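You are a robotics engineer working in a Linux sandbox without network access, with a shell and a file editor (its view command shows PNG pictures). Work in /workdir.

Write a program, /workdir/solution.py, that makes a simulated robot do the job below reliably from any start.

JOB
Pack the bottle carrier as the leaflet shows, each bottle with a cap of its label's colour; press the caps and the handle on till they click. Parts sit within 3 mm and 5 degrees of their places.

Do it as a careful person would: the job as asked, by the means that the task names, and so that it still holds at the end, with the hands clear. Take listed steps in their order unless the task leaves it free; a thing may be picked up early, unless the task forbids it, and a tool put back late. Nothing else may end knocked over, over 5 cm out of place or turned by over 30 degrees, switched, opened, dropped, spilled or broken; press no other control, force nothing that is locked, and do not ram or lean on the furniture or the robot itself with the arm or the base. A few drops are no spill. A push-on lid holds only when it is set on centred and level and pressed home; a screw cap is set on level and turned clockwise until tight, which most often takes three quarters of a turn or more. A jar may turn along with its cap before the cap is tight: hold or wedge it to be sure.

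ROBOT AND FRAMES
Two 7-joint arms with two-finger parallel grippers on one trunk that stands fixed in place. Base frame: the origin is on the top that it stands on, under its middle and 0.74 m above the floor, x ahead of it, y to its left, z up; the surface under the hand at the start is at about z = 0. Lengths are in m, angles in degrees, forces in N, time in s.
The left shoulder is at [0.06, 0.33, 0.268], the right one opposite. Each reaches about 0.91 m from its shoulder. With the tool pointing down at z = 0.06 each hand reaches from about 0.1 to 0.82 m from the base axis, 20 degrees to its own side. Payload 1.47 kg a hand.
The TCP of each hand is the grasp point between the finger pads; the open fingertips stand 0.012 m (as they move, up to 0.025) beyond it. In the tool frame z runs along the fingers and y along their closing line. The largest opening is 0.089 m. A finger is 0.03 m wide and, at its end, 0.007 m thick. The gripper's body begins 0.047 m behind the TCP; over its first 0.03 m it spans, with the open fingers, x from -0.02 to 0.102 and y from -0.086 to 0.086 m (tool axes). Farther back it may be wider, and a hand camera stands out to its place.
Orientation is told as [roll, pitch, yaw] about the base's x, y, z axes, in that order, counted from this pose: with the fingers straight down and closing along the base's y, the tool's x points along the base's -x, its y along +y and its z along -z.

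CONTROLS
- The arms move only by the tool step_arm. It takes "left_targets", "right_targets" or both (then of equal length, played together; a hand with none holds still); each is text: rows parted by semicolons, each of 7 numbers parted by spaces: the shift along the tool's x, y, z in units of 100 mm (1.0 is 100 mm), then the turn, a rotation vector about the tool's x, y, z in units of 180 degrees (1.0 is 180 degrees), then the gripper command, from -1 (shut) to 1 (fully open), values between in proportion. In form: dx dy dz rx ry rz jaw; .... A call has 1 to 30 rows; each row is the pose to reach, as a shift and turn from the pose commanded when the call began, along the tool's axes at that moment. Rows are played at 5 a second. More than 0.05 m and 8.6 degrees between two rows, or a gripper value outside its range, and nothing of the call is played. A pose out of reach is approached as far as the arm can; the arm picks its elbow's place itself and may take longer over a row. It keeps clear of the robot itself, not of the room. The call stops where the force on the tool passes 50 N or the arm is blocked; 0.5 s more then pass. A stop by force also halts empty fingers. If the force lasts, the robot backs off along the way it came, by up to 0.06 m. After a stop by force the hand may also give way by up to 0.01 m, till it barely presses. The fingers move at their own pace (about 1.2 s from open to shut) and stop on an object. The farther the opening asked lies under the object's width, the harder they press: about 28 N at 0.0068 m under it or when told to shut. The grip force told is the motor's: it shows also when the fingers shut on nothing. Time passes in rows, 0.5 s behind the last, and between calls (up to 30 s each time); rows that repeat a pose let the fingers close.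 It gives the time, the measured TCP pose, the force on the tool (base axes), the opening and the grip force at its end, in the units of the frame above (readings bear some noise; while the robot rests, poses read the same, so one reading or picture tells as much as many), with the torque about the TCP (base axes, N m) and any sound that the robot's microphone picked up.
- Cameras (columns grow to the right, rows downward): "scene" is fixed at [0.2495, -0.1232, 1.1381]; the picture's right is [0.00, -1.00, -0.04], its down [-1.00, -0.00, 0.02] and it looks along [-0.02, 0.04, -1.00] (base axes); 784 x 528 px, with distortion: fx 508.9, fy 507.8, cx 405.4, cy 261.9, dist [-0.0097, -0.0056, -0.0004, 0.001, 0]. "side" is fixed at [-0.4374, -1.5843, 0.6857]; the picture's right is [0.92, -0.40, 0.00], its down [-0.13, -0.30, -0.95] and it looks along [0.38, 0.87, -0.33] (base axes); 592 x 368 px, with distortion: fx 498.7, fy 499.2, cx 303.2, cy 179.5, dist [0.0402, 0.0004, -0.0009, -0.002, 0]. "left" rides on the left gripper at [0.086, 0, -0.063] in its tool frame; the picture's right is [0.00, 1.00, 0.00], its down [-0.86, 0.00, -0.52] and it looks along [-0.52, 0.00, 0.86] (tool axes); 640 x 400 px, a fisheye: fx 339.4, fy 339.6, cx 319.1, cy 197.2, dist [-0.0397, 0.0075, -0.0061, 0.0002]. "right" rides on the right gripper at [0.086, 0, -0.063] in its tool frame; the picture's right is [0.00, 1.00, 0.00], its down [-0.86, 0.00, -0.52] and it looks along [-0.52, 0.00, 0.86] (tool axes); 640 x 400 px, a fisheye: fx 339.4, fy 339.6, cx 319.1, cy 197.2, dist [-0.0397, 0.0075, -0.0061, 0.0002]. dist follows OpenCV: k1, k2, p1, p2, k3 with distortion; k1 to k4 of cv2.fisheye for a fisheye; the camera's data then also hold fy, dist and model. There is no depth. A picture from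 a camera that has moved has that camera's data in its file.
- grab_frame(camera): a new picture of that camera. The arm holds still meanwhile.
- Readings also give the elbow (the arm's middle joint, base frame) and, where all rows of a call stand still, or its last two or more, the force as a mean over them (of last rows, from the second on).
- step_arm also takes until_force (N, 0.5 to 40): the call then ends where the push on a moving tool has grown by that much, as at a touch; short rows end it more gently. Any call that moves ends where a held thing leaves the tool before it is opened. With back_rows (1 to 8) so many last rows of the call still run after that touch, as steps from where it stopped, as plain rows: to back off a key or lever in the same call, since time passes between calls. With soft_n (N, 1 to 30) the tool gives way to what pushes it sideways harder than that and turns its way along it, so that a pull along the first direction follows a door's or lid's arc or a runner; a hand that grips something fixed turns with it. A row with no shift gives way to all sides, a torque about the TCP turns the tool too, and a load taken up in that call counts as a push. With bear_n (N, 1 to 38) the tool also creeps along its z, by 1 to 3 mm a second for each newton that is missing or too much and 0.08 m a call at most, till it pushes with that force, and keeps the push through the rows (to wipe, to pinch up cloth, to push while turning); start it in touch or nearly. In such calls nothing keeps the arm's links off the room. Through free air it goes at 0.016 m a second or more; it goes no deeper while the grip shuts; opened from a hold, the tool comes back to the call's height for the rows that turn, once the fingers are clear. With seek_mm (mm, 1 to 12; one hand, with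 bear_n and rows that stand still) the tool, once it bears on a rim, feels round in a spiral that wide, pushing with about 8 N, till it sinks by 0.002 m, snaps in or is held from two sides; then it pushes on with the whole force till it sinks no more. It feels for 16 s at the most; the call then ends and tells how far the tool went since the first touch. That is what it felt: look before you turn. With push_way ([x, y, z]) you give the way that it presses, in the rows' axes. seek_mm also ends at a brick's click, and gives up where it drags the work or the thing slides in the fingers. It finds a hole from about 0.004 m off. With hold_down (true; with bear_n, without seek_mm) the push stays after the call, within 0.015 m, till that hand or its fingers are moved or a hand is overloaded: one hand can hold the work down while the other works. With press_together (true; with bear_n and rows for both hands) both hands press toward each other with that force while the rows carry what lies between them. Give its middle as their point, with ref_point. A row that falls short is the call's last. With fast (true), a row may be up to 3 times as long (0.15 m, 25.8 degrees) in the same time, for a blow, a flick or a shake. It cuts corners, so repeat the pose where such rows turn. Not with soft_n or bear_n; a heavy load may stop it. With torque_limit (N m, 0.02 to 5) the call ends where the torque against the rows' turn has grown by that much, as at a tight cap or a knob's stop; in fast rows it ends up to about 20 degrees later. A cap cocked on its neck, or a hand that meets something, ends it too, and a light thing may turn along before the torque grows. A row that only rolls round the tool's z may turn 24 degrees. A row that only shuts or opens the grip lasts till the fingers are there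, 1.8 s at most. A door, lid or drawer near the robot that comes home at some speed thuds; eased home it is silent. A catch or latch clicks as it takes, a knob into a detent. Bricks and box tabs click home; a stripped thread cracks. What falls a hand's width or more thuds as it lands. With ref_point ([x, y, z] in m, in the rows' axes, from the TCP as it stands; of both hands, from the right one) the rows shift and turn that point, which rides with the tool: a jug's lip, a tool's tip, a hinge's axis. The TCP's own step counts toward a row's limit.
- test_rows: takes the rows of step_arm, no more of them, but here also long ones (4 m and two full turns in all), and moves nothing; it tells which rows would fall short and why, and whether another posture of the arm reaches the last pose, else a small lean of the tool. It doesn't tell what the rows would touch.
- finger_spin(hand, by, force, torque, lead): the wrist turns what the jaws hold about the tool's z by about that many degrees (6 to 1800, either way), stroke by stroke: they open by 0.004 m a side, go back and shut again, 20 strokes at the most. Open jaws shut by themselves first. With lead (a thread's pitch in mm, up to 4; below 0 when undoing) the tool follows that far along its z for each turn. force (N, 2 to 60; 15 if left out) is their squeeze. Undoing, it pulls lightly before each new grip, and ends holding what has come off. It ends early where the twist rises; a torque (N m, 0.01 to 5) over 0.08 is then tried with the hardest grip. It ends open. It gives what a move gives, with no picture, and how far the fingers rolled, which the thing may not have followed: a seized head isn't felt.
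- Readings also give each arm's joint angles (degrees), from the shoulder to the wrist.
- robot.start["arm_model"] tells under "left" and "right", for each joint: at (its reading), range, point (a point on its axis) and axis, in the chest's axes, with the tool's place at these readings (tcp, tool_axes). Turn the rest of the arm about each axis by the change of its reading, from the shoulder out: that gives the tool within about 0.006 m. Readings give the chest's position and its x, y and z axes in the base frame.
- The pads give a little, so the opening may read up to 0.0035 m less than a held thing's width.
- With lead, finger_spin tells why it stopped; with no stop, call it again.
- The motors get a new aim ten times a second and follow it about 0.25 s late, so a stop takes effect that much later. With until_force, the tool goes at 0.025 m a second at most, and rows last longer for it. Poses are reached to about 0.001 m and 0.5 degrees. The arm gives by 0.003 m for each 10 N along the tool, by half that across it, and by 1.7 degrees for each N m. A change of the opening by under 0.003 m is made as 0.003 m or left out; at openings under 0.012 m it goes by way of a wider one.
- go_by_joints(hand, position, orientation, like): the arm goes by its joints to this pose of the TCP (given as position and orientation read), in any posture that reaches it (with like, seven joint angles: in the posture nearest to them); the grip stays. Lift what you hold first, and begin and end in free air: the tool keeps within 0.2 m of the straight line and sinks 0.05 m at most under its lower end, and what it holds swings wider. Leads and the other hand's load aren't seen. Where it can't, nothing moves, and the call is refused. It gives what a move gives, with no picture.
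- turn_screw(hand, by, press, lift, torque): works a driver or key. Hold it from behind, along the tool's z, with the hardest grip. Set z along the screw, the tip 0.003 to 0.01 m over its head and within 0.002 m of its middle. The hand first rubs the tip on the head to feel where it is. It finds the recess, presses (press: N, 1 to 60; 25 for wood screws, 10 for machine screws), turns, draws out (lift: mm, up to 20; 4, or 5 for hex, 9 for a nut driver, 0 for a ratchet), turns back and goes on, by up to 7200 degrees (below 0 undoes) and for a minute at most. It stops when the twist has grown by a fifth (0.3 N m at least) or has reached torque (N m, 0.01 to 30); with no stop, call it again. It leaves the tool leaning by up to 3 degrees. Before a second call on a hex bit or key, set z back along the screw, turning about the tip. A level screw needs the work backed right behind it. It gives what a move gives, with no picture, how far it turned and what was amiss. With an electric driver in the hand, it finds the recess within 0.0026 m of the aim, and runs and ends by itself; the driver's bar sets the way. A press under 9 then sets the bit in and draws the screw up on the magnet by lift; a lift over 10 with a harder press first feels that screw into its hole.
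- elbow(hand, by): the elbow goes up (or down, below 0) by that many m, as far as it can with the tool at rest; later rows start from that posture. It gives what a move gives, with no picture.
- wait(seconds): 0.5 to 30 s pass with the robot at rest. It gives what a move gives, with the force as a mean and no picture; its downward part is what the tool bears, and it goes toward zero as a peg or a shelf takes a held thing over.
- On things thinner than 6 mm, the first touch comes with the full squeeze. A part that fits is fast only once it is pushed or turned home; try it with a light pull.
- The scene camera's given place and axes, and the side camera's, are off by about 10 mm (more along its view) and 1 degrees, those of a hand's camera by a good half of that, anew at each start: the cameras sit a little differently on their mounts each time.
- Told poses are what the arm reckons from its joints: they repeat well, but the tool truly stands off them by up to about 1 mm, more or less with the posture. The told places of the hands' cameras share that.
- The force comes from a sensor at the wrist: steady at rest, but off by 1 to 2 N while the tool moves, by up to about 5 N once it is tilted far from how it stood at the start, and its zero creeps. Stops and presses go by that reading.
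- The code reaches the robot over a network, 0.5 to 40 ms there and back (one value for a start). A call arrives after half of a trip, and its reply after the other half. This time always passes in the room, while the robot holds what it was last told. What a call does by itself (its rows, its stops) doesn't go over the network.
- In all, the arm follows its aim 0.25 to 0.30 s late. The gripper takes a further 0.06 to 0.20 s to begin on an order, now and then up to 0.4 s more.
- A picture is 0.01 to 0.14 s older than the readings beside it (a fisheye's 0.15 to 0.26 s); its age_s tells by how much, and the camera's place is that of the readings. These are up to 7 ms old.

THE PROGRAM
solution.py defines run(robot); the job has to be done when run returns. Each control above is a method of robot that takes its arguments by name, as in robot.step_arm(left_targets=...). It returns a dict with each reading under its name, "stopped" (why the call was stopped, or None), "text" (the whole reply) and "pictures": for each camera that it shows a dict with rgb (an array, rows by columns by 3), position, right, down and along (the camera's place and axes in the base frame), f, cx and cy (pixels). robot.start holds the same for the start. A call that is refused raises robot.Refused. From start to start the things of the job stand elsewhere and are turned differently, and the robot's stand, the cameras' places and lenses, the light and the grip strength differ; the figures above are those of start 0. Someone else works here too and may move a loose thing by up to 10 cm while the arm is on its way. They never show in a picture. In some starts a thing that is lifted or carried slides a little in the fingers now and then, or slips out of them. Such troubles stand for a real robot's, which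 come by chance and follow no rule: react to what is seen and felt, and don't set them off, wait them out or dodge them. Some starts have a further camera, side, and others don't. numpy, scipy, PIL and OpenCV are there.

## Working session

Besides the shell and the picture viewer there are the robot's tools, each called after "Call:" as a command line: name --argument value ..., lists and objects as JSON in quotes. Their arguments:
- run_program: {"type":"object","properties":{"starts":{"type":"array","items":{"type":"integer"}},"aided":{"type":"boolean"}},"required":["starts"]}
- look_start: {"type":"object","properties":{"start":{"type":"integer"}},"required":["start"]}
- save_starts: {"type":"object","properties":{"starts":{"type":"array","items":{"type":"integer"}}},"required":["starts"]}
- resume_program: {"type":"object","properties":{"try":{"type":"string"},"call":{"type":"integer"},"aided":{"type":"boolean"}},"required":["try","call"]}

Start 0 reads:
time: 0.0
left_position: [0.319, -0.03, 0.3816]
left_orientation: [0.0, 0.0, 0.0]
left_wrist_force: [0.0, 0.0, 0.0]
left_wrist_torque: [0.0, 0.0, 0.0]
left_finger_gap: 0.0888
left_finger_force: 0.1
left_joint angles: [47.5, -5.9, 6.2, 98.2, 0.7, 87.7, -126.3]
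left_elbow: [0.0699, 0.31, 0.5651]
right_position: [0.3937, -0.4777, 0.3262]
right_orientation: [0.0, 0.1, 0.0]
right_wrist_force: [0.0, 0.0, 0.0]
right_wrist_torque: [0.0, 0.0, 0.0]
right_finger_gap: 0.0888
right_finger_force: 0.0
right_joint angles: [-59.6, -25.8, 28.4, 122.3, 12.1, 81.0, 144.4]
right_elbow: [0.0381, -0.243, 0.552]
chest position: [0.0, -0.0, 0.2679]
chest axes: [[1.0, 0.0, 0.0], [0.0, 1.0, 0.0], [0.0, 0.0, 1.0]]
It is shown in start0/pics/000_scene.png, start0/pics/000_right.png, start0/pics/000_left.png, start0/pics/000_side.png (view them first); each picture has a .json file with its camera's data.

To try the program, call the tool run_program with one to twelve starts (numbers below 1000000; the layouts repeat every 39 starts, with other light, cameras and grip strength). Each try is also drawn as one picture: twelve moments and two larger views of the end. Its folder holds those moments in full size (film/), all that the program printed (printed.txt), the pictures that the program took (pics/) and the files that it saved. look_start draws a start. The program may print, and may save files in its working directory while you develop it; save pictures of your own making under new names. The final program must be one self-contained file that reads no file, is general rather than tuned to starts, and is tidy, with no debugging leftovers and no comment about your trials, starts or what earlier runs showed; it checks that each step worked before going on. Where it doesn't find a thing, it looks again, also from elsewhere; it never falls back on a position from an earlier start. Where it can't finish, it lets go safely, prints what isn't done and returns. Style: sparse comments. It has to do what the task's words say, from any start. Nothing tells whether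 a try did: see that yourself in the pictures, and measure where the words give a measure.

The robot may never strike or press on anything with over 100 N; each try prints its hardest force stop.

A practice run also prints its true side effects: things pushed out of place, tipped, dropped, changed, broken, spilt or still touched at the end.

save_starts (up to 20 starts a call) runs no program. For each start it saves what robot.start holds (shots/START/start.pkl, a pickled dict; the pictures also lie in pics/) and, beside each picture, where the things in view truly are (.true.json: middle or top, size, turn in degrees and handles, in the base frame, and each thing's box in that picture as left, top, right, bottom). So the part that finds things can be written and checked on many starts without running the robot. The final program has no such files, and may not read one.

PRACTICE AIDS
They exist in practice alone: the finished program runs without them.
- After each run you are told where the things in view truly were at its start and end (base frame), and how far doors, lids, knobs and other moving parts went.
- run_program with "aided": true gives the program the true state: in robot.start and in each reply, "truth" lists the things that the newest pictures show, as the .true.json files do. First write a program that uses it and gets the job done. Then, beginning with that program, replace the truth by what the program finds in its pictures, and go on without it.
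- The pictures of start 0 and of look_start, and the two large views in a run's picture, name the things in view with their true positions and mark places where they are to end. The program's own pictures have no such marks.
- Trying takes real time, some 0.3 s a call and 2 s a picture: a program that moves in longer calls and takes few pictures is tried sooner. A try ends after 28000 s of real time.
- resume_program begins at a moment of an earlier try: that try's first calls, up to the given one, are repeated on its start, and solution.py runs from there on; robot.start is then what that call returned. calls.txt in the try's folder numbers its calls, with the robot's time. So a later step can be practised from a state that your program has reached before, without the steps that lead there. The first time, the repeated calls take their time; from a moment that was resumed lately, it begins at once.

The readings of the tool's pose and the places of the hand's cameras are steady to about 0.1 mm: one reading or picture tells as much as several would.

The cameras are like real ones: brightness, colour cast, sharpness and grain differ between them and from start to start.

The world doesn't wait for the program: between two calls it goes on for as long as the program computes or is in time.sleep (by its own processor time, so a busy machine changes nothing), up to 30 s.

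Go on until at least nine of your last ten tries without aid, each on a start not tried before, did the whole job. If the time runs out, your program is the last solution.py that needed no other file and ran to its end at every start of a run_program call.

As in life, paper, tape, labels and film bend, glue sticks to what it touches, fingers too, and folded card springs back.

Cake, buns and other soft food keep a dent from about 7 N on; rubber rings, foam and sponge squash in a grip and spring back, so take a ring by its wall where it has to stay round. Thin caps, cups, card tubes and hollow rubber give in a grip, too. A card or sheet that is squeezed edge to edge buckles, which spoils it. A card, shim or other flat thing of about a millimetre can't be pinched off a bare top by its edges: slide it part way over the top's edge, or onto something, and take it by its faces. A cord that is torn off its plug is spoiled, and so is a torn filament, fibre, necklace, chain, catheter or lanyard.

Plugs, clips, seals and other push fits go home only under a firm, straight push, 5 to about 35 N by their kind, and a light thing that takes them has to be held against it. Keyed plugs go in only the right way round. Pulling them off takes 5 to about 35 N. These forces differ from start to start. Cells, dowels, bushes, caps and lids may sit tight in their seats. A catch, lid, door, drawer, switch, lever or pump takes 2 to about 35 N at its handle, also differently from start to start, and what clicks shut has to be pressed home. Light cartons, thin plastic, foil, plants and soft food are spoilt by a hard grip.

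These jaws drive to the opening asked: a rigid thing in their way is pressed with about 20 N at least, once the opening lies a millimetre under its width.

```bash
cd /workdir; ls -laR . | head -50; cat start0/pics/*.json; nproc; python3 -c "import cv2, scipy, numpy; print(cv2.__version__, scipy.__version__, numpy.__version__)"
```

```text
.:
total 16
drwxr-xr-x  4 agent agent 4096 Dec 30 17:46 .
drwxr-xr-x 22 root  root  4096 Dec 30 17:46 ..
drwxr-xr-x  2 agent agent 4096 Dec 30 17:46 pics
drwxr-xr-x  3 agent agent 4096 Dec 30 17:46 start0

./pics:
total 8
drwxr-xr-x 2 agent agent 4096 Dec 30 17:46 .
drwxr-xr-x 4 agent agent 4096 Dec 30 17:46 ..

./start0:
total 12
drwxr-xr-x 3 agent agent 4096 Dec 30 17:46 .
drwxr-xr-x 4 agent agent 4096 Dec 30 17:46 ..
drwxr-xr-x 2 agent agent 4096 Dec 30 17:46 pics

./start0/pics:
total 1648
drwxr-xr-x 2 agent agent   4096 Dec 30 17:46 .
drwxr-xr-x 3 agent agent   4096 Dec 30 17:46 ..
-rw-r--r-- 1 agent agent    272 Jan  1  1970 000_left.json
-rw-r--r-- 1 agent agent 369519 Jan  1  1970 000_left.png
-rw-r--r-- 1 agent agent    272 Jan  1  1970 000_right.json
-rw-r--r-- 1 agent agent 390104 Jan  1  1970 000_right.png
-rw-r--r-- 1 agent agent    279 Jan  1  1970 000_scene.json
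-rw-r--r-- 1 agent agent 553645 Jan  1  1970 000_scene.png
-rw-r--r-- 1 agent agent    277 Jan  1  1970 000_side.json
-rw-r--r-- 1 agent agent 336722 Jan  1  1970 000_side.png
{"position": [0.2326, -0.0304, 0.4453], "right": [-0.0007, 1.0, -0.0016], "down": [0.855, 0.0015, 0.5185], "along": [0.5185, -0.001, -0.855], "f": 339.4, "cx": 319.1, "cy": 197.2, "fy": 339.6, "dist": [-0.0397, 0.0075, -0.0061, 0.0002], "model": "fisheye", "age_s": 0.202}{"position": [0.3083, -0.4784, 0.3898], "right": [-0.0015, 1.0, -0.001], "down": [0.856, 0.0018, 0.5171], "along": [0.5171, -0.0001, -0.856], "f": 339.4, "cx": 319.1, "cy": 197.2, "fy": 339.6, "dist": [-0.0397, 0.0075, -0.0061, 0.0002], "model": "fisheye", "age_s": 0.251}{"position": [0.2495, -0.1232, 1.1381], "right": [0.0, -0.9994, -0.0352], "down": [-0.9997, -0.0008, 0.0241], "along": [-0.0241, 0.0352, -0.9991], "f": 508.9, "cx": 405.4, "cy": 261.9, "fy": 507.8, "dist": [-0.0097, -0.0056, -0.0004, 0.001, 0], "model": "radial", "age_s": 0.085}{"position": [-0.4374, -1.5843, 0.6857], "right": [0.9163, -0.4006, 0.0], "down": [-0.1307, -0.299, -0.9453], "along": [0.3787, 0.8661, -0.3263], "f": 498.7, "cx": 303.2, "cy": 179.5, "fy": 499.2, "dist": [0.0402, 0.0004, -0.0009, -0.002, 0], "model": "radial", "age_s": 0.111}2
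4.12.0 1.16.1 2.3.5
```

View /workdir/start0/pics/000_scene.png

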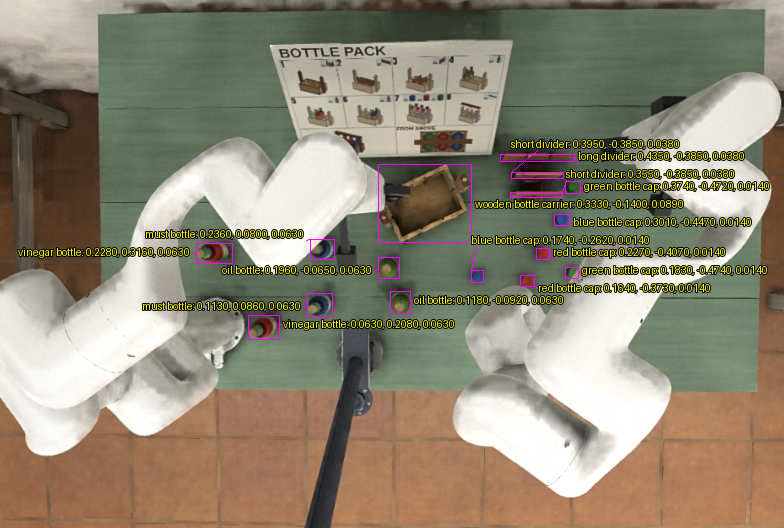

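View /workdir/start0/pics/000_right.png

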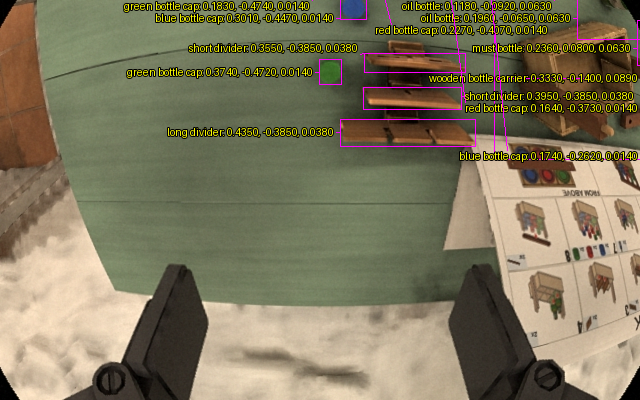

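View /workdir/start0/pics/000_left.png

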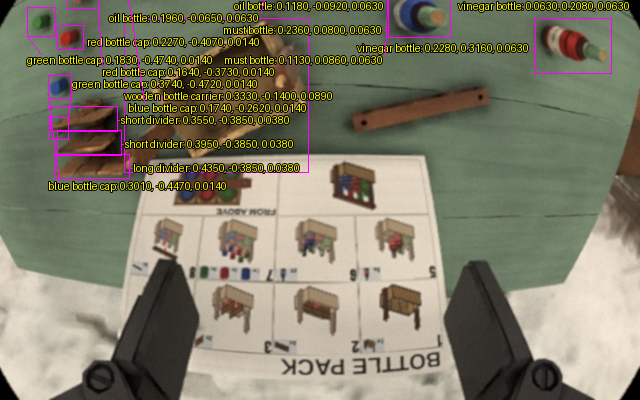

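View /workdir/start0/pics/000_side.png

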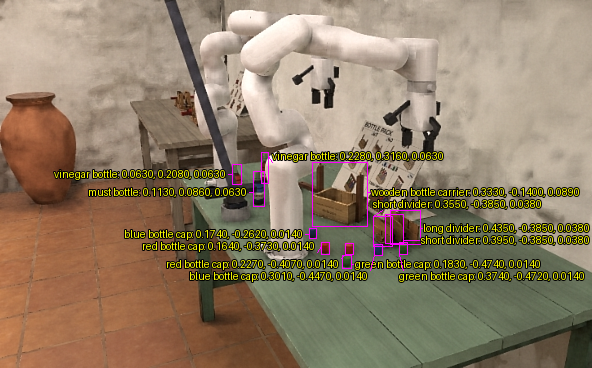

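Call:
save_starts --starts '[0,1,2,3,4,5,6,7,8,9,10,11,12,13,14,15,16,17,18,19]'

```text
shots/0: start.pkl, pics/000_scene.true.json, pics/000_right.true.json, pics/000_left.true.json, pics/000_side.true.json
shots/1: start.pkl, pics/000_scene.true.json, pics/000_right.true.json, pics/000_left.true.json, pics/000_side.true.json
shots/2: start.pkl, pics/000_scene.true.json, pics/000_right.true.json, pics/000_left.true.json, pics/000_side.true.json
shots/3: start.pkl, pics/000_scene.true.json, pics/000_right.true.json, pics/000_left.true.json, pics/000_side.true.json
shots/4: start.pkl, pics/000_scene.true.json, pics/000_right.true.json, pics/000_left.true.json, pics/000_side.true.json
shots/5: start.pkl, pics/000_scene.true.json, pics/000_right.true.json, pics/000_left.true.json, pics/000_side.true.json
shots/6: start.pkl, pics/000_scene.true.json, pics/000_right.true.json, pics/000_left.true.json, pics/000_side.true.json
shots/7: start.pkl, pics/000_scene.true.json, pics/000_right.true.json, pics/000_left.true.json, pics/000_side.true.json
shots/8: start.pkl, pics/000_scene.true.json, pics/000_right.true.json, pics/000_left.true.json, pics/000_side.true.json
shots/9: start.pkl, pics/000_scene.true.json, pics/000_right.true.json, pics/000_left.true.json, pics/000_side.true.json
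shots/10: start.pkl, pics/000_scene.true.json, pics/000_right.true.json, pics/000_left.true.json, pics/000_side.true.json
shots/11: start.pkl, pics/000_scene.true.json, pics/000_right.true.json, pics/000_left.true.json, pics/000_side.true.json
shots/12: start.pkl, pics/000_scene.true.json, pics/000_right.true.json, pics/000_left.true.json, pics/000_side.true.json
shots/13: start.pkl, pics/000_scene.true.json, pics/000_right.true.json, pics/000_left.true.json, pics/000_side.true.json
shots/14: start.pkl, pics/000_scene.true.json, pics/000_right.true.json, pics/000_left.true.json, pics/000_side.true.json
shots/15: start.pkl, pics/000_scene.true.json, pics/000_right.true.json, pics/000_left.true.json, pics/000_side.true.json
shots/16: start.pkl, pics/000_scene.true.json, pics/000_right.true.json, pics/000_left.true.json, pics/000_side.true.json
shots/17: start.pkl, pics/000_scene.true.json, pics/000_right.true.json, pics/000_left.true.json, pics/000_side.true.json
shots/18: start.pkl, pics/000_scene.true.json, pics/000_right.true.json, pics/000_left.true.json, pics/000_side.true.json
shots/19: start.pkl, pics/000_scene.true.json, pics/000_right.true.json, pics/000_left.true.json, pics/000_side.true.json
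```

Call:
save_starts --starts '[20,21,22,23,24,25,26,27,28,29,30,31,32,33,34,35,36,37,38,39]'

```text
shots/20: start.pkl, pics/000_scene.true.json, pics/000_right.true.json, pics/000_left.true.json, pics/000_side.true.json
shots/21: start.pkl, pics/000_scene.true.json, pics/000_right.true.json, pics/000_left.true.json, pics/000_side.true.json
shots/22: start.pkl, pics/000_scene.true.json, pics/000_right.true.json, pics/000_left.true.json, pics/000_side.true.json
shots/23: start.pkl, pics/000_scene.true.json, pics/000_right.true.json, pics/000_left.true.json, pics/000_side.true.json
shots/24: start.pkl, pics/000_scene.true.json, pics/000_right.true.json, pics/000_left.true.json, pics/000_side.true.json
shots/25: start.pkl, pics/000_scene.true.json, pics/000_right.true.json, pics/000_left.true.json, pics/000_side.true.json
shots/26: start.pkl, pics/000_scene.true.json, pics/000_right.true.json, pics/000_left.true.json, pics/000_side.true.json
shots/27: start.pkl, pics/000_scene.true.json, pics/000_right.true.json, pics/000_left.true.json, pics/000_side.true.json
shots/28: start.pkl, pics/000_scene.true.json, pics/000_right.true.json, pics/000_left.true.json, pics/000_side.true.json
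shots/29: start.pkl, pics/000_scene.true.json, pics/000_right.true.json, pics/000_left.true.json, pics/000_side.true.json
shots/30: start.pkl, pics/000_scene.true.json, pics/000_right.true.json, pics/000_left.true.json, pics/000_side.true.json
shots/31: start.pkl, pics/000_scene.true.json, pics/000_right.true.json, pics/000_left.true.json, pics/000_side.true.json
shots/32: start.pkl, pics/000_scene.true.json, pics/000_right.true.json, pics/000_left.true.json, pics/000_side.true.json
shots/33: start.pkl, pics/000_scene.true.json, pics/000_right.true.json, pics/000_left.true.json, pics/000_side.true.json
shots/34: start.pkl, pics/000_scene.true.json, pics/000_right.true.json, pics/000_left.true.json, pics/000_side.true.json
shots/35: start.pkl, pics/000_scene.true.json, pics/000_right.true.json, pics/000_left.true.json, pics/000_side.true.json
shots/36: start.pkl, pics/000_scene.true.json, pics/000_right.true.json, pics/000_left.true.json, pics/000_side.true.json
shots/37: start.pkl, pics/000_scene.true.json, pics/000_right.true.json, pics/000_left.true.json, pics/000_side.true.json
shots/38: start.pkl, pics/000_scene.true.json, pics/000_right.true.json, pics/000_left.true.json, pics/000_side.true.json
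shots/39: start.pkl, pics/000_scene.true.json, pics/000_right.true.json, pics/000_left.true.json, pics/000_side.true.json
```

```bash
cd /workdir; ls shots/0 shots/0/pics; cat shots/0/pics/000_scene.true.json; echo; cat shots/0/pics/000_left.true.json; python3 -c "
import pickle
s=pickle.load(open('shots/0/start.pkl','rb'))
for k,v in s.items():
    if k=='pictures':
        for c,p in v.items(): print(c,{a:(b if a!='rgb' else b.shape) for a,b in p.items()})
    else: print(k,repr(v))
"
```

```text
shots/0:
pics
start.pkl

shots/0/pics:
000_left.json
000_left.png
000_left.true.json
000_right.json
000_right.png
000_right.true.json
000_scene.json
000_scene.png
000_scene.true.json
000_side.json
000_side.png
000_side.true.json
{"time_s": 0.0, "things": [{"name": "wooden bottle carrier", "centre": [0.333, -0.14, 0.089], "size": [0.186, 0.109, 0.178], "yaw": 115.0, "tilt": 0, "foot_top_z": [0.0, 0.178], "box": [378, 164, 471, 242]}, {"name": "long divider", "centre": [0.435, -0.385, 0.038], "size": [0.147, 0.005, 0.06], "yaw": -90.0, "tilt": 0, "foot_top_z": [0.008, 0.068], "box": [500, 154, 574, 161]}, {"name": "short divider", "centre": [0.355, -0.385, 0.038], "size": [0.098, 0.005, 0.06], "yaw": -90.0, "tilt": 0, "foot_top_z": [0.008, 0.068], "box": [510, 192, 562, 197]}, {"name": "short divider", "centre": [0.395, -0.385, 0.038], "size": [0.098, 0.005, 0.06], "yaw": -90.0, "tilt": 0, "foot_top_z": [0.008, 0.068], "box": [511, 172, 563, 178]}, {"name": "oil bottle", "centre": [0.118, -0.092, 0.063], "size": [0.042, 0.042, 0.125], "yaw": -134.0, "tilt": 0, "foot_top_z": [0.0, 0.125], "box": [390, 291, 410, 313]}, {"name": "oil bottle", "centre": [0.196, -0.065, 0.063], "size": [0.042, 0.042, 0.125], "yaw": 6.0, "tilt": 0, "foot_top_z": [0.0, 0.125], "box": [378, 257, 399,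 278]}, {"name": "vinegar bottle", "centre": [0.063, 0.208, 0.063], "size": [0.042, 0.042, 0.125], "yaw": -114.0, "tilt": 0, "foot_top_z": [0.0, 0.125], "box": [248, 315, 279, 339]}, {"name": "vinegar bottle", "centre": [0.228, 0.316, 0.063], "size": [0.042, 0.042, 0.125], "yaw": -30.0, "tilt": 0, "foot_top_z": [0.0, 0.125], "box": [196, 243, 232, 263]}, {"name": "must bottle", "centre": [0.236, 0.08, 0.063], "size": [0.042, 0.042, 0.125], "yaw": -143.0, "tilt": 0, "foot_top_z": [0.0, 0.125], "box": [310, 239, 334, 259]}, {"name": "must bottle", "centre": [0.113, 0.086, 0.063], "size": [0.042, 0.042, 0.125], "yaw": 110.0, "tilt": 0, "foot_top_z": [0.0, 0.125], "box": [307, 293, 332, 316]}, {"name": "green bottle cap", "centre": [0.183, -0.474, 0.014], "size": [0.024, 0.024, 0.027], "yaw": -101.0, "tilt": 0, "foot_top_z": [0.0, 0.027], "box": [565, 267, 578, 278]}, {"name": "green bottle cap", "centre": [0.374, -0.472, 0.014], "size": [0.024, 0.024, 0.027], "yaw": -118.0, "tilt": 0, "foot_top_z": [0.0, 0.027], "box": [565, 181, 580, 193]}, {"name": "red bottle cap", "centre": [0.227, -0.407, 0.014], "size": [0.024, 0.024, 0.027], "yaw": -15.0, "tilt": 0, "foot_top_z": [0.0, 0.027], "box": [536, 248, 549, 259]}, {"name": "red bottle cap", "centre": [0.164, -0.373, 0.014], "size": [0.024, 0.024, 0.027], "yaw": 82.0, "tilt": 0, "foot_top_z": [0.0, 0.027], "box": [520, 275, 534, 286]}, {"name": "blue bottle cap", "centre": [0.174, -0.262, 0.014], "size": [0.024, 0.024, 0.027], "yaw": 7.0, "tilt": 0, "foot_top_z": [0.0, 0.027], "box": [471, 270, 483, 282]}, {"name": "blue bottle cap", "centre": [0.301, -0.447, 0.014], "size": [0.024, 0.024, 0.027], "yaw": -113.0, "tilt": 0, "foot_top_z": [0.0, 0.027], "box": [554, 214, 569, 225]}]}
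{"time_s": 0.0, "things": [{"name": "wooden bottle carrier", "centre": [0.333, -0.14, 0.089], "size": [0.186, 0.109, 0.178], "yaw": 115.0, "tilt": 0, "foot_top_z": [0.0, 0.178], "box": [124, 18, 308, 172]}, {"name": "long divider", "centre": [0.435, -0.385, 0.038], "size": [0.147, 0.005, 0.06], "yaw": -90.0, "tilt": 0, "foot_top_z": [0.008, 0.068], "box": [55, 154, 129, 178]}, {"name": "short divider", "centre": [0.355, -0.385, 0.038], "size": [0.098, 0.005, 0.06], "yaw": -90.0, "tilt": 0, "foot_top_z": [0.008, 0.068], "box": [50, 106, 117, 131]}, {"name": "short divider", "centre": [0.395, -0.385, 0.038], "size": [0.098, 0.005, 0.06], "yaw": -90.0, "tilt": 0, "foot_top_z": [0.008, 0.068], "box": [57, 130, 121, 155]}, {"name": "oil bottle", "centre": [0.118, -0.092, 0.063], "size": [0.042, 0.042, 0.125], "yaw": -134.0, "tilt": 0, "foot_top_z": [0.0, 0.125], "box": [234, -112, 291, -57]}, {"name": "oil bottle", "centre": [0.196, -0.065, 0.063], "size": [0.042, 0.042, 0.125], "yaw": 6.0, "tilt": 0, "foot_top_z": [0.0, 0.125], "box": [265, -45, 309, -5]}, {"name": "vinegar bottle", "centre": [0.063, 0.208, 0.063], "size": [0.042, 0.042, 0.125], "yaw": -114.0, "tilt": 0, "foot_top_z": [0.0, 0.125], "box": [458, -133, 583, -33]}, {"name": "vinegar bottle", "centre": [0.228, 0.316, 0.063], "size": [0.042, 0.042, 0.125], "yaw": -30.0, "tilt": 0, "foot_top_z": [0.0, 0.125], "box": [535, 18, 611, 73]}, {"name": "must bottle", "centre": [0.236, 0.08, 0.063], "size": [0.042, 0.042, 0.125], "yaw": -143.0, "tilt": 0, "foot_top_z": [0.0, 0.125], "box": [388, -7, 450, 37]}, {"name": "must bottle", "centre": [0.113, 0.086, 0.063], "size": [0.042, 0.042, 0.125], "yaw": 110.0, "tilt": 0, "foot_top_z": [0.0, 0.125], "box": [389, -111, 472, -46]}, {"name": "green bottle cap", "centre": [0.183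, -0.474, 0.014], "size": [0.024, 0.024, 0.027], "yaw": -101.0, "tilt": 0, "foot_top_z": [0.0, 0.027], "box": [27, 7, 55, 36]}, {"name": "green bottle cap", "centre": [0.374, -0.472, 0.014], "size": [0.024, 0.024, 0.027], "yaw": -118.0, "tilt": 0, "foot_top_z": [0.0, 0.027], "box": [48, 117, 68, 139]}, {"name": "red bottle cap", "centre": [0.227, -0.407, 0.014], "size": [0.024, 0.024, 0.027], "yaw": -15.0, "tilt": 0, "foot_top_z": [0.0, 0.027], "box": [57, 25, 83, 49]}, {"name": "red bottle cap", "centre": [0.164, -0.373, 0.014], "size": [0.024, 0.024, 0.027], "yaw": 82.0, "tilt": 0, "foot_top_z": [0.0, 0.027], "box": [67, -21, 98, 8]}, {"name": "blue bottle cap", "centre": [0.174, -0.262, 0.014], "size": [0.024, 0.024, 0.027], "yaw": 7.0, "tilt": 0, "foot_top_z": [0.0, 0.027], "box": [128, -32, 160, -5]}, {"name": "blue bottle cap", "centre": [0.301, -0.447, 0.014], "size": [0.024, 0.024, 0.027], "yaw": -113.0, "tilt": 0, "foot_top_z": [0.0, 0.027], "box": [48, 75, 71, 98]}]}stopped None
text 'time: 0.0\nleft_position: [0.319, -0.03, 0.3816]\nleft_orientation: [0.0, 0.0, 0.0]\nleft_wrist_force: [0.0, 0.0, 0.0]\nleft_wrist_torque: [0.0, 0.0, 0.0]\nleft_finger_gap: 0.0888\nleft_finger_force: 0.1\nleft_joint angles: [47.5, -5.9, 6.2, 98.2, 0.7, 87.7, -126.3]\nleft_elbow: [0.0699, 0.31, 0.5651]\nright_position: [0.3937, -0.4777, 0.3262]\nright_orientation: [0.0, 0.1, 0.0]\nright_wrist_force: [0.0, 0.0, 0.0]\nright_wrist_torque: [0.0, 0.0, 0.0]\nright_finger_gap: 0.0888\nright_finger_force: 0.0\nright_joint angles: [-59.6, -25.8, 28.4, 122.3, 12.1, 81.0, 144.4]\nright_elbow: [0.0381, -0.243, 0.552]\nchest position: [0.0, -0.0, 0.2679]\nchest axes: [[1.0, 0.0, 0.0], [0.0, 1.0, 0.0], [0.0, 0.0, 1.0]]'
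time 0.0
left_position [0.319, -0.03, 0.3816]
left_orientation [0.0, 0.0, 0.0]
left_wrist_force [0.0, 0.0, 0.0]
left_wrist_torque [0.0, 0.0, 0.0]
left_finger_gap 0.0888
left_finger_force 0.1
left_joint angles [47.5, -5.9, 6.2, 98.2, 0.7, 87.7, -126.3]
left_elbow [0.0699, 0.31, 0.5651]
right_position [0.3937, -0.4777, 0.3262]
right_orientation [0.0, 0.1, 0.0]
right_wrist_force [0.0, 0.0, 0.0]
right_wrist_torque [0.0, 0.0, 0.0]
right_finger_gap 0.0888
right_finger_force 0.0
right_joint angles [-59.6, -25.8, 28.4, 122.3, 12.1, 81.0, 144.4]
right_elbow [0.0381, -0.243, 0.552]
chest position [0.0, -0.0, 0.2679]
chest axes [[1.0, 0.0, 0.0], [0.0, 1.0, 0.0], [0.0, 0.0, 1.0]]
scene {'position': array([ 0.2495, -0.1232,  1.1381]), 'right': array([ 0.    , -0.9994, -0.0352]), 'down': array([-9.997e-01, -8.000e-04,  2.410e-02]), 'along': array([-0.0241,  0.0352, -0.9991]), 'f': 508.9, 'cx': 405.4, 'cy': 261.9, 'fy': 507.8, 'dist': array([-0.0097, -0.0056, -0.0004,  0.001 ,  0.    ]), 'model': 'radial', 'age_s': 0.085, 'rgb': (528, 784, 3)}
right {'position': array([ 0.3083, -0.4784,  0.3898]), 'right': array([-0.0015,  1.    , -0.001 ]), 'down': array([0.856 , 0.0018, 0.5171]), 'along': array([ 5.171e-01, -1.000e-04, -8.560e-01]), 'f': 339.4, 'cx': 319.1, 'cy': 197.2, 'fy': 339.6, 'dist': array([-0.0397,  0.0075, -0.0061,  0.0002]), 'model': 'fisheye', 'age_s': 0.251, 'rgb': (400, 640, 3)}
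left {'position': array([ 0.2326, -0.0304,  0.4453]), 'right': array([-7.0e-04,  1.0e+00, -1.6e-03]), 'down': array([0.855 , 0.0015, 0.5185]), 'along': array([ 0.5185, -0.001 , -0.855 ]), 'f': 339.4, 'cx': 319.1, 'cy': 197.2, 'fy': 339.6, 'dist': array([-0.0397,  0.0075, -0.0061,  0.0002]), 'model': 'fisheye', 'age_s': 0.202, 'rgb': (400, 640, 3)}
side {'position': array([-0.4374, -1.5843,  0.6857]), 'right': array([ 0.9163, -0.4006,  0.    ]), 'down': array([-0.1307, -0.299 , -0.9453]), 'along': array([ 0.3787,  0.8661, -0.3263]), 'f': 498.7, 'cx': 303.2, 'cy': 179.5, 'fy': 499.2, 'dist': array([ 0.0402,  0.0004, -0.0009, -0.002 ,  0.    ]), 'model': 'radial', 'age_s': 0.111, 'rgb': (368, 592, 3)}
arm_model {'left': {'at': [47.54, -5.95, 6.25, 98.23, 0.65, 87.68, -126.28], 'range': [[-175.0, 175.0], [-116.0, 118.0], [-175.0, 175.0], [-3.0, 181.0], [-175.0, 175.0], [-95.0, 178.0], [-175.0, 175.0]], 'point': [[0.06, 0.33, 0.0], [0.06, 0.33, 0.0], [0.0395, 0.3524, 0.2915], [0.0703, 0.3103, 0.2969], [0.2739, 0.0313, 0.3605], [0.2739, 0.0313, 0.3605], [0.3189, -0.03, 0.2635]], 'axis': [[0.0, 0.0, -1.0], [0.7377, 0.6751, 0.0], [0.07, -0.0765, -0.9946], [0.8064, 0.5912, 0.0113], [-0.5912, 0.8055, 0.0404], [0.8062, 0.5916, -0.0001], [0.0, 0.0002, 1.0]], 'slides': [False, False, False, False, False, False, False], 'tcp': [0.3189, -0.03, 0.1137], 'tool_axes': [[-1.0, 0.0001, 0.0], [0.0001, 1.0, -0.0002], [0.0, -0.0002, -1.0]]}, 'right': {'at': [-59.64, -25.84, 28.44, 122.33, 12.11, 81.04, 144.4], 'range': [[-175.0, 175.0], [-116.0, 118.0], [-175.0, 175.0], [-3.0, 181.0], [-175.0, 175.0], [-95.0, 178.0], [-175.0, 175.0]], 'point': [[0.06, -0.33, 0.0], [0.06, -0.33, 0.0], [-0.0046, -0.2198, 0.2637], [0.038, -0.243, 0.2839], [0.3323, -0.4335, 0.3048], [0.3323, -0.4335, 0.3048], [0.3939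, -0.4777, 0.2076]], 'axis': [[0.0, 0.0, 1.0], [0.8629, 0.5054, 0.0], [-0.2203, 0.3761, 0.9], [0.5421, 0.8143, -0.2076], [0.8031, -0.5747, -0.1574], [0.5819, 0.8132, -0.0004], [-0.0017, 0.0007, -1.0]], 'slides': [False, False, False, False, False, False, False], 'tcp': [0.3937, -0.4776, 0.0578], 'tool_axes': [[-1.0, -0.0003, 0.0017], [-0.0003, 1.0, 0.0007], [-0.0017, 0.0007, -1.0]]}}
```

```bash
cd /workdir; mkdir -p v; cat > mont.py <<'E'
import sys,cv2,numpy as np
def mont(ims,cols,scale=1.0):
    ims=[cv2.resize(i,None,fx=scale,fy=scale,interpolation=cv2.INTER_AREA if scale<1 else cv2.INTER_CUBIC) for i in ims]
    h=max(i.shape[0] for i in ims);w=max(i.shape[1] for i in ims)
    rows=(len(ims)+cols-1)//cols
    out=np.zeros((rows*h,cols*w,3),np.uint8)
    for k,i in enumerate(ims):
        out[k//cols*h:k//cols*h+i.shape[0],k%cols*w:k%cols*w+i.shape[1]]=i
    return out
E
python3 -c "
from mont import *
for b in range(0,24,6):
    ims=[]
    for s in range(b,b+6):
        i=cv2.imread(f'shots/{s}/pics/000_scene.png'); cv2.putText(i,str(s),(10,30),0,1,(0,0,255),2); ims.append(i)
    cv2.imwrite(f'v/m{b}.png',mont(ims,2))
import json,pickle
for s in range(40):
    d={}
    for c in ['scene','left','right','side']:
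        try:
            for t in json.load(open(f'shots/{s}/pics/000_{c}.true.json'))['things']: d[(t['name'],tuple(t['centre']))]=t
        except Exception as e: pass
    st=pickle.load(open(f'shots/{s}/start.pkl','rb'))
    print(s,st['left_position'],st['right_position'],st['chest position'],list(st['pictures']))
    if s<6:
        for t in d.values(): print('   ',t['name'],t['centre'],t['size'],t['yaw'])
    else:
        print('   ',[(t['name'],t['centre'],t['yaw'],t['size']) for t in d.values() if 'carrier' in t['name'] or 'long' in t['name'] or 'handle' in t['name']],len(d))
"
```

```text
0 [0.319, -0.03, 0.3816] [0.3937, -0.4777, 0.3262] [0.0, -0.0, 0.2679] ['scene', 'right', 'left', 'side']
    wooden bottle carrier [0.333, -0.14, 0.089] [0.186, 0.109, 0.178] 115.0
    long divider [0.435, -0.385, 0.038] [0.147, 0.005, 0.06] -90.0
    short divider [0.355, -0.385, 0.038] [0.098, 0.005, 0.06] -90.0
    short divider [0.395, -0.385, 0.038] [0.098, 0.005, 0.06] -90.0
    oil bottle [0.118, -0.092, 0.063] [0.042, 0.042, 0.125] -134.0
    oil bottle [0.196, -0.065, 0.063] [0.042, 0.042, 0.125] 6.0
    vinegar bottle [0.063, 0.208, 0.063] [0.042, 0.042, 0.125] -114.0
    vinegar bottle [0.228, 0.316, 0.063] [0.042, 0.042, 0.125] -30.0
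    must bottle [0.236, 0.08, 0.063] [0.042, 0.042, 0.125] -143.0
    must bottle [0.113, 0.086, 0.063] [0.042, 0.042, 0.125] 110.0
    green bottle cap [0.183, -0.474, 0.014] [0.024, 0.024, 0.027] -101.0
    green bottle cap [0.374, -0.472, 0.014] [0.024, 0.024, 0.027] -118.0
    red bottle cap [0.227, -0.407, 0.014] [0.024, 0.024, 0.027] -15.0
    red bottle cap [0.164, -0.373, 0.014] [0.024, 0.024, 0.027] 82.0
    blue bottle cap [0.174, -0.262, 0.014] [0.024, 0.024, 0.027] 7.0
    blue bottle cap [0.301, -0.447, 0.014] [0.024, 0.024, 0.027] -113.0
1 [0.5107, -0.0134, 0.3028] [0.4453, -0.461, 0.2804] [0.0001, 0.0, 0.268] ['scene', 'right', 'left', 'side']
    wooden bottle carrier [0.202, -0.163, 0.089] [0.186, 0.109, 0.178] -10.0
    long divider [0.383, -0.329, 0.038] [0.147, 0.005, 0.06] -63.0
    short divider [0.312, -0.365, 0.038] [0.098, 0.005, 0.06] -63.0
    short divider [0.347, -0.347, 0.038] [0.098, 0.005, 0.06] -63.0
    oil bottle [0.413, 0.184, 0.063] [0.042, 0.042, 0.125] 135.0
    oil bottle [0.332, 0.41, 0.063] [0.042, 0.042, 0.125] -76.0
    vinegar bottle [0.164, -0.015, 0.063] [0.042, 0.042, 0.125] 87.0
    vinegar bottle [0.373, -0.032, 0.063] [0.042, 0.042, 0.125] -90.0
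    must bottle [0.25, 0.173, 0.063] [0.042, 0.042, 0.125] -23.0
    must bottle [0.28, -0.015, 0.063] [0.042, 0.042, 0.125] 148.0
    green bottle cap [0.223, -0.306, 0.014] [0.024, 0.024, 0.027] 161.0
    green bottle cap [0.068, -0.197, 0.014] [0.024, 0.024, 0.027] -44.0
    red bottle cap [0.429, -0.101, 0.014] [0.024, 0.024, 0.027] -67.0
    red bottle cap [0.453, -0.206, 0.014] [0.024, 0.024, 0.027] 56.0
    blue bottle cap [0.414, -0.15, 0.014] [0.024, 0.024, 0.027] -154.0
    blue bottle cap [0.491, -0.31, 0.014] [0.024, 0.024, 0.027] 44.0
2 [0.4624, 0.0002, 0.3486] [0.0682, -0.7305, 0.35] [0.0001, -0.0001, 0.2681] ['scene', 'right', 'left', 'side']
    wooden bottle carrier [0.229, -0.234, 0.089] [0.186, 0.109, 0.178] 179.0
    long divider [0.406, -0.417, 0.038] [0.147, 0.005, 0.06] -116.0
    short divider [0.335, -0.382, 0.038] [0.098, 0.005, 0.06] -116.0
    short divider [0.371, -0.4, 0.038] [0.098, 0.005, 0.06] -116.0
    oil bottle [0.102, 0.12, 0.063] [0.042, 0.042, 0.125] 87.0
    oil bottle [0.295, 0.03, 0.063] [0.042, 0.042, 0.125] -43.0
    vinegar bottle [0.284, 0.15, 0.063] [0.042, 0.042, 0.125] -50.0
    vinegar bottle [0.056, -0.088, 0.063] [0.042, 0.042, 0.125] 115.0
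    must bottle [0.377, -0.168, 0.063] [0.042, 0.042, 0.125] -58.0
    must bottle [0.487, 0.029, 0.063] [0.042, 0.042, 0.125] 46.0
    green bottle cap [0.203, -0.374, 0.014] [0.024, 0.024, 0.027] -151.0
    green bottle cap [0.322, -0.548, 0.014] [0.024, 0.024, 0.027] 81.0
    red bottle cap [0.128, -0.608, 0.014] [0.024, 0.024, 0.027] 119.0
    red bottle cap [0.296, -0.494, 0.014] [0.024, 0.024, 0.027] -100.0
    blue bottle cap [0.251, -0.347, 0.014] [0.024, 0.024, 0.027] -101.0
    blue bottle cap [0.392, -0.611, 0.014] [0.024, 0.024, 0.027] -178.0
3 [0.3154, 0.4522, 0.3703] [0.3912, 0.0205, 0.3761] [-0.0, -0.0001, 0.2682] ['scene', 'right', 'left', 'side']
    wooden bottle carrier [0.394, 0.28, 0.089] [0.186, 0.109, 0.178] 77.0
    long divider [0.352, 0.029, 0.038] [0.147, 0.005, 0.06] -95.0
    short divider [0.272, 0.035, 0.038] [0.098, 0.005, 0.06] -95.0
    short divider [0.312, 0.032, 0.038] [0.098, 0.005, 0.06] -95.0
    oil bottle [0.228, 0.444, 0.063] [0.042, 0.042, 0.125] -115.0
    oil bottle [0.242, 0.608, 0.063] [0.042, 0.042, 0.125] -58.0
    vinegar bottle [0.265, 0.245, 0.063] [0.042, 0.042, 0.125] -21.0
    vinegar bottle [0.501, 0.505, 0.063] [0.042, 0.042, 0.125] -135.0
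    must bottle [0.145, 0.456, 0.063] [0.042, 0.042, 0.125] -169.0
    must bottle [0.078, 0.568, 0.063] [0.042, 0.042, 0.125] -147.0
    green bottle cap [0.222, 0.141, 0.014] [0.024, 0.024, 0.027] 25.0
    green bottle cap [0.163, 0.184, 0.014] [0.024, 0.024, 0.027] -106.0
    red bottle cap [0.134, 0.067, 0.014] [0.024, 0.024, 0.027] -92.0
    red bottle cap [0.144, -0.042, 0.014] [0.024, 0.024, 0.027] -60.0
    blue bottle cap [0.393, -0.113, 0.014] [0.024, 0.024, 0.027] 5.0
    blue bottle cap [0.35, -0.169, 0.014] [0.024, 0.024, 0.027] 164.0
4 [0.4376, 0.1506, 0.2857] [0.4179, -0.1984, 0.2765] [0.0, 0.0, 0.268] ['scene', 'right', 'left', 'side']
    wooden bottle carrier [0.308, -0.093, 0.089] [0.186, 0.109, 0.178] -89.0
    long divider [0.344, -0.294, 0.038] [0.147, 0.005, 0.06] -94.0
    short divider [0.264, -0.287, 0.038] [0.098, 0.005, 0.06] -94.0
    short divider [0.304, -0.29, 0.038] [0.098, 0.005, 0.06] -94.0
    oil bottle [0.226, 0.154, 0.063] [0.042, 0.042, 0.125] -72.0
    oil bottle [0.459, -0.002, 0.063] [0.042, 0.042, 0.125] 156.0
    vinegar bottle [0.34, 0.288, 0.063] [0.042, 0.042, 0.125] -83.0
    vinegar bottle [0.272, 0.048, 0.063] [0.042, 0.042, 0.125] -57.0
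    must bottle [0.105, 0.227, 0.063] [0.042, 0.042, 0.125] -169.0
    must bottle [0.209, 0.363, 0.063] [0.042, 0.042, 0.125] -164.0
    green bottle cap [0.204, -0.34, 0.014] [0.024, 0.024, 0.027] 149.0
    green bottle cap [0.381, -0.422, 0.014] [0.024, 0.024, 0.027] -128.0
    red bottle cap [0.471, -0.331, 0.014] [0.024, 0.024, 0.027] 178.0
    red bottle cap [0.181, -0.009, 0.014] [0.024, 0.024, 0.027] -170.0
    blue bottle cap [0.151, -0.198, 0.014] [0.024, 0.024, 0.027] 101.0
    blue bottle cap [0.415, -0.171, 0.014] [0.024, 0.024, 0.027] 112.0
5 [0.3953, 0.2405, 0.2854] [0.4412, -0.1394, 0.2731] [-0.0, -0.0001, 0.2681] ['scene', 'right', 'left', 'side']
    wooden bottle carrier [0.235, 0.076, 0.089] [0.186, 0.109, 0.178] -177.0
    long divider [0.36, -0.197, 0.038] [0.147, 0.005, 0.06] -71.0
    short divider [0.284, -0.223, 0.038] [0.098, 0.005, 0.06] -71.0
    short divider [0.322, -0.21, 0.038] [0.098, 0.005, 0.06] -71.0
    oil bottle [0.408, 0.449, 0.063] [0.042, 0.042, 0.125] -47.0
    oil bottle [0.466, 0.346, 0.063] [0.042, 0.042, 0.125] -177.0
    vinegar bottle [0.228, 0.441, 0.063] [0.042, 0.042, 0.125] 131.0
    vinegar bottle [0.463, 0.246, 0.063] [0.042, 0.042, 0.125] -80.0
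    must bottle [0.273, 0.318, 0.063] [0.042, 0.042, 0.125] 54.0
    must bottle [0.117, 0.199, 0.063] [0.042, 0.042, 0.125] -154.0
    green bottle cap [0.182, -0.037, 0.014] [0.024, 0.024, 0.027] 171.0
    green bottle cap [0.408, 0.143, 0.014] [0.024, 0.024, 0.027] 24.0
    red bottle cap [0.3, -0.34, 0.014] [0.024, 0.024, 0.027] -145.0
    red bottle cap [0.31, -0.047, 0.014] [0.024, 0.024, 0.027] -59.0
    blue bottle cap [0.131, -0.204, 0.014] [0.024, 0.024, 0.027] -158.0
    blue bottle cap [0.086, -0.053, 0.014] [0.024, 0.024, 0.027] 139.0
6 [0.4337, 0.1624, 0.2866] [0.4137, -0.2078, 0.3244] [-0.0, -0.0, 0.2682] ['scene', 'right', 'left', 'side']
    [('wooden bottle carrier', [0.248, -0.024, 0.089], -89.0, [0.186, 0.109, 0.178]), ('long divider', [0.413, -0.223, 0.038], -90.0, [0.147, 0.005, 0.06])] 16
7 [0.4565, 0.4198, 0.333] [0.3898, -0.0366, 0.3375] [0.0, 0.0002, 0.268] ['scene', 'right', 'left', 'side']
    [('wooden bottle carrier', [0.32, 0.093, 0.089], -95.0, [0.186, 0.109, 0.178]), ('long divider', [0.465, -0.107, 0.038], -103.0, [0.147, 0.005, 0.06])] 16
8 [0.4217, 0.1905, 0.2956] [0.3461, -0.1837, 0.3711] [-0.0001, 0.0, 0.2682] ['scene', 'right', 'left', 'side']
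    [('wooden bottle carrier', [0.301, 0.067, 0.089], -93.0, [0.186, 0.109, 0.178]), ('long divider', [0.369, -0.18, 0.038], -84.0, [0.147, 0.005, 0.06])] 16
9 [0.375, 0.112, 0.3362] [0.3911, -0.2481, 0.3247] [0.0001, 0.0, 0.268] ['scene', 'right', 'left', 'side']
    [('wooden bottle carrier', [0.167, 0.04, 0.089], -174.0, [0.186, 0.109, 0.178]), ('long divider', [0.371, -0.225, 0.038], -94.0, [0.147, 0.005, 0.06])] 16
10 [0.46, 0.1798, 0.2975] [0.4129, -0.2088, 0.3007] [-0.0, -0.0001, 0.2679] ['scene', 'right', 'left', 'side']
    [('wooden bottle carrier', [0.575, -0.057, 0.089], -75.0, [0.186, 0.109, 0.178]), ('long divider', [0.756, 0.134, 0.038], -25.0, [0.147, 0.005, 0.06])] 16
11 [0.414, 0.3033, 0.2793] [0.3859, -0.0677, 0.3095] [0.0, -0.0002, 0.268] ['scene', 'right', 'left', 'side']
    [('wooden bottle carrier', [0.295, 0.15, 0.089], -90.0, [0.186, 0.109, 0.178]), ('long divider', [0.451, -0.106, 0.038], -93.0, [0.147, 0.005, 0.06])] 16
12 [0.0682, 0.7303, 0.3805] [0.3894, 0.0399, 0.3601] [-0.0002, 0.0002, 0.268] ['scene', 'right', 'left', 'side']
    [('wooden bottle carrier', [0.207, 0.293, 0.089], -110.0, [0.186, 0.109, 0.178]), ('long divider', [0.359, 0.013, 0.038], -65.0, [0.147, 0.005, 0.06])] 16
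13 [0.3781, 0.1017, 0.3351] [0.5495, -0.3302, 0.3344] [-0.0001, -0.0001, 0.2679] ['scene', 'right', 'left', 'side']
    [('wooden bottle carrier', [0.279, -0.111, 0.089], -97.0, [0.186, 0.109, 0.178]), ('long divider', [0.456, -0.262, 0.038], -83.0, [0.147, 0.005, 0.06])] 16
14 [0.4883, 0.0938, 0.3162] [0.3152, -0.2322, 0.3774] [0.0, -0.0, 0.2679] ['scene', 'right', 'left', 'side']
    [('wooden bottle carrier', [0.272, -0.105, 0.089], -118.0, [0.186, 0.109, 0.178]), ('long divider', [0.465, -0.41, 0.038], -113.0, [0.147, 0.005, 0.06])] 16
15 [0.3886, -0.0472, 0.311] [0.3874, -0.4257, 0.3049] [-0.0001, 0.0002, 0.268] ['scene', 'right', 'left', 'side']
    [('wooden bottle carrier', [0.295, -0.25, 0.089], -90.0, [0.186, 0.109, 0.178]), ('long divider', [0.415, -0.501, 0.038], -78.0, [0.147, 0.005, 0.06])] 16
16 [0.3592, 0.5307, 0.3301] [0.387, 0.0589, 0.3541] [-0.0, 0.0, 0.268] ['scene', 'right', 'left', 'side']
    [('wooden bottle carrier', [0.289, 0.261, 0.089], -89.0, [0.186, 0.109, 0.178]), ('long divider', [0.446, -0.022, 0.038], -115.0, [0.147, 0.005, 0.06])] 16
17 [0.3188, -0.026, 0.381] [0.3661, -0.5259, 0.3404] [-0.0, 0.0001, 0.2681] ['scene', 'right', 'left', 'side']
    [('wooden bottle carrier', [0.364, -0.406, 0.089], -139.0, [0.186, 0.109, 0.178]), ('long divider', [0.641, -0.362, 0.038], -76.0, [0.147, 0.005, 0.06])] 16
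18 [0.3912, -0.0058, 0.379] [0.4583, -0.4516, 0.3464] [0.0002, -0.0, 0.2678] ['scene', 'right', 'left', 'side']
    [('wooden bottle carrier', [0.333, -0.071, 0.089], -5.0, [0.186, 0.109, 0.178]), ('long divider', [0.469, -0.431, 0.038], -110.0, [0.147, 0.005, 0.06])] 16
19 [0.3591, 0.1568, 0.3362] [0.4206, -0.1931, 0.3021] [-0.0001, -0.0, 0.2679] ['scene', 'right', 'left', 'side']
    [('wooden bottle carrier', [0.295, 0.05, 0.089], -90.0, [0.186, 0.109, 0.178]), ('long divider', [0.403, -0.184, 0.038], -77.0, [0.147, 0.005, 0.06])] 16
20 [0.4543, -0.0874, 0.2869] [0.0681, -0.7305, 0.3205] [-0.0001, -0.0, 0.268] ['scene', 'right', 'left', 'side']
    [('wooden bottle carrier', [0.201, -0.178, 0.089], -172.0, [0.186, 0.109, 0.178]), ('long divider', [0.346, -0.479, 0.038], -113.0, [0.147, 0.005, 0.06])] 16
21 [0.4549, -0.0861, 0.295] [0.1861, -0.7101, 0.3116] [0.0, -0.0, 0.2679] ['scene', 'right', 'left', 'side']
    [('wooden bottle carrier', [0.287, -0.103, 0.089], -97.0, [0.186, 0.109, 0.178]), ('long divider', [0.365, -0.417, 0.038], -90.0, [0.147, 0.005, 0.06])] 16
22 [0.3847, -0.0713, 0.3143] [0.0682, -0.7306, 0.2953] [-0.0001, 0.0002, 0.268] ['scene', 'right', 'left', 'side']
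    [('wooden bottle carrier', [0.268, -0.185, 0.089], -88.0, [0.186, 0.109, 0.178]), ('long divider', [0.357, -0.386, 0.038], -98.0, [0.147, 0.005, 0.06])] 16
23 [0.4087, 0.2169, 0.2765] [0.3753, -0.1113, 0.2996] [-0.0001, 0.0001, 0.268] ['scene', 'right', 'left', 'side']
    [('wooden bottle carrier', [0.343, 0.117, 0.089], -35.0, [0.186, 0.109, 0.178]), ('long divider', [0.411, -0.08, 0.038], -96.0, [0.147, 0.005, 0.06])] 16
24 [0.412, 0.2115, 0.3027] [0.367, -0.1377, 0.3051] [0.0002, -0.0001, 0.268] ['scene', 'right', 'left', 'side']
    [('wooden bottle carrier', [0.304, 0.076, 0.089], 171.0, [0.186, 0.109, 0.178]), ('long divider', [0.426, -0.206, 0.038], -92.0, [0.147, 0.005, 0.06])] 16
25 [0.3596, 0.1546, 0.3134] [0.4344, -0.161, 0.2919] [-0.0, 0.0001, 0.2681] ['scene', 'right', 'left', 'side']
    [('wooden bottle carrier', [0.287, 0.025, 0.089], 179.0, [0.186, 0.109, 0.178]), ('long divider', [0.373, -0.127, 0.038], -92.0, [0.147, 0.005, 0.06])] 16
26 [0.3843, -0.0758, 0.3549] [0.0681, -0.7305, 0.3212] [-0.0001, 0.0001, 0.2679] ['scene', 'right', 'left', 'side']
    [('wooden bottle carrier', [0.244, -0.293, 0.089], 94.0, [0.186, 0.109, 0.178]), ('long divider', [0.426, -0.634, 0.038], -119.0, [0.147, 0.005, 0.06])] 16
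27 [0.3865, 0.062, 0.3086] [0.3473, -0.3051, 0.3341] [-0.0, -0.0, 0.2681] ['scene', 'right', 'left', 'side']
    [('wooden bottle carrier', [0.286, -0.002, 0.089], -91.0, [0.186, 0.109, 0.178]), ('long divider', [0.377, -0.314, 0.038], -82.0, [0.147, 0.005, 0.06])] 16
28 [0.4605, 0.458, 0.2823] [0.3891, 0.0446, 0.3539] [0.0, -0.0001, 0.2682] ['scene', 'right', 'left', 'side']
    [('wooden bottle carrier', [0.338, 0.089, 0.089], 80.0, [0.186, 0.109, 0.178]), ('long divider', [0.362, -0.114, 0.038], -123.0, [0.147, 0.005, 0.06])] 16
29 [0.3896, 0.0471, 0.3329] [0.4231, -0.3252, 0.3028] [-0.0001, 0.0, 0.2679] ['scene', 'right', 'left', 'side']
    [('wooden bottle carrier', [0.291, -0.041, 0.089], -90.0, [0.186, 0.109, 0.178]), ('long divider', [0.398, -0.298, 0.038], -69.0, [0.147, 0.005, 0.06])] 16
30 [0.3872, 0.2535, 0.3105] [0.4555, -0.0837, 0.2746] [0.0001, -0.0, 0.268] ['scene', 'right', 'left', 'side']
    [('wooden bottle carrier', [0.231, -0.035, 0.089], -54.0, [0.186, 0.109, 0.178]), ('long divider', [0.481, -0.141, 0.038], -88.0, [0.147, 0.005, 0.06])] 16
31 [0.4415, 0.3416, 0.3016] [0.3787, -0.0989, 0.2957] [-0.0, 0.0001, 0.268] ['scene', 'right', 'left', 'side']
    [('wooden bottle carrier', [0.295, 0.1, 0.089], -90.0, [0.186, 0.109, 0.178]), ('long divider', [0.349, -0.121, 0.038], -57.0, [0.147, 0.005, 0.06])] 16
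32 [0.3534, 0.1682, 0.3795] [0.3774, -0.1049, 0.3216] [0.0, 0.0001, 0.2678] ['scene', 'right', 'left', 'side']
    [('wooden bottle carrier', [0.331, 0.065, 0.089], 6.0, [0.186, 0.109, 0.178]), ('long divider', [0.353, -0.229, 0.038], -97.0, [0.147, 0.005, 0.06])] 16
33 [0.44, 0.4809, 0.3271] [0.5499, -0.3309, 0.3276] [-0.0001, -0.0001, 0.268] ['scene', 'right', 'left', 'side']
    [('wooden bottle carrier', [0.405, 0.339, 0.089], 37.0, [0.186, 0.109, 0.178]), ('long divider', [0.435, 0.602, 0.038], 39.0, [0.147, 0.005, 0.06])] 16
34 [0.3676, 0.1338, 0.3157] [0.3622, -0.1484, 0.3737] [-0.0001, -0.0002, 0.2678] ['scene', 'right', 'left', 'side']
    [('wooden bottle carrier', [0.267, -0.023, 0.089], 84.0, [0.186, 0.109, 0.178]), ('long divider', [0.403, -0.191, 0.038], -60.0, [0.147, 0.005, 0.06])] 16
35 [0.3942, 0.2429, 0.2904] [0.3186, -0.0317, 0.3791] [0.0, 0.0, 0.268] ['scene', 'right', 'left', 'side']
    [('wooden bottle carrier', [0.243, 0.093, 0.089], -32.0, [0.186, 0.109, 0.178]), ('long divider', [0.442, -0.108, 0.038], -79.0, [0.147, 0.005, 0.06])] 16
36 [0.3902, -0.0308, 0.297] [0.3601, -0.4908, 0.3271] [-0.0, 0.0, 0.268] ['scene', 'right', 'left', 'side']
    [('wooden bottle carrier', [0.295, -0.1, 0.089], -90.0, [0.186, 0.109, 0.178]), ('long divider', [0.358, -0.364, 0.038], -111.0, [0.147, 0.005, 0.06])] 16
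37 [0.3388, 0.1958, 0.3403] [0.4419, -0.1376, 0.2727] [-0.0001, 0.0001, 0.268] ['scene', 'right', 'left', 'side']
    [('wooden bottle carrier', [0.271, 0.083, 0.089], 8.0, [0.186, 0.109, 0.178]), ('long divider', [0.38, -0.073, 0.038], -106.0, [0.147, 0.005, 0.06])] 16
38 [0.3798, 0.4333, 0.3011] [0.388, 0.0551, 0.3254] [-0.0002, -0.0001, 0.2679] ['scene', 'right', 'left', 'side']
    [('wooden bottle carrier', [0.289, 0.281, 0.089], 9.0, [0.186, 0.109, 0.178]), ('long divider', [0.471, 0.019, 0.038], -81.0, [0.147, 0.005, 0.06])] 16
39 [0.4628, -0.0074, 0.3183] [0.4141, -0.4894, 0.2973] [-0.0002, 0.0001, 0.2679] ['scene', 'right', 'left', 'side']
    [('wooden bottle carrier', [0.333, -0.14, 0.089], 115.0, [0.186, 0.109, 0.178]), ('long divider', [0.435, -0.385, 0.038], -90.0, [0.147, 0.005, 0.06])] 16
```

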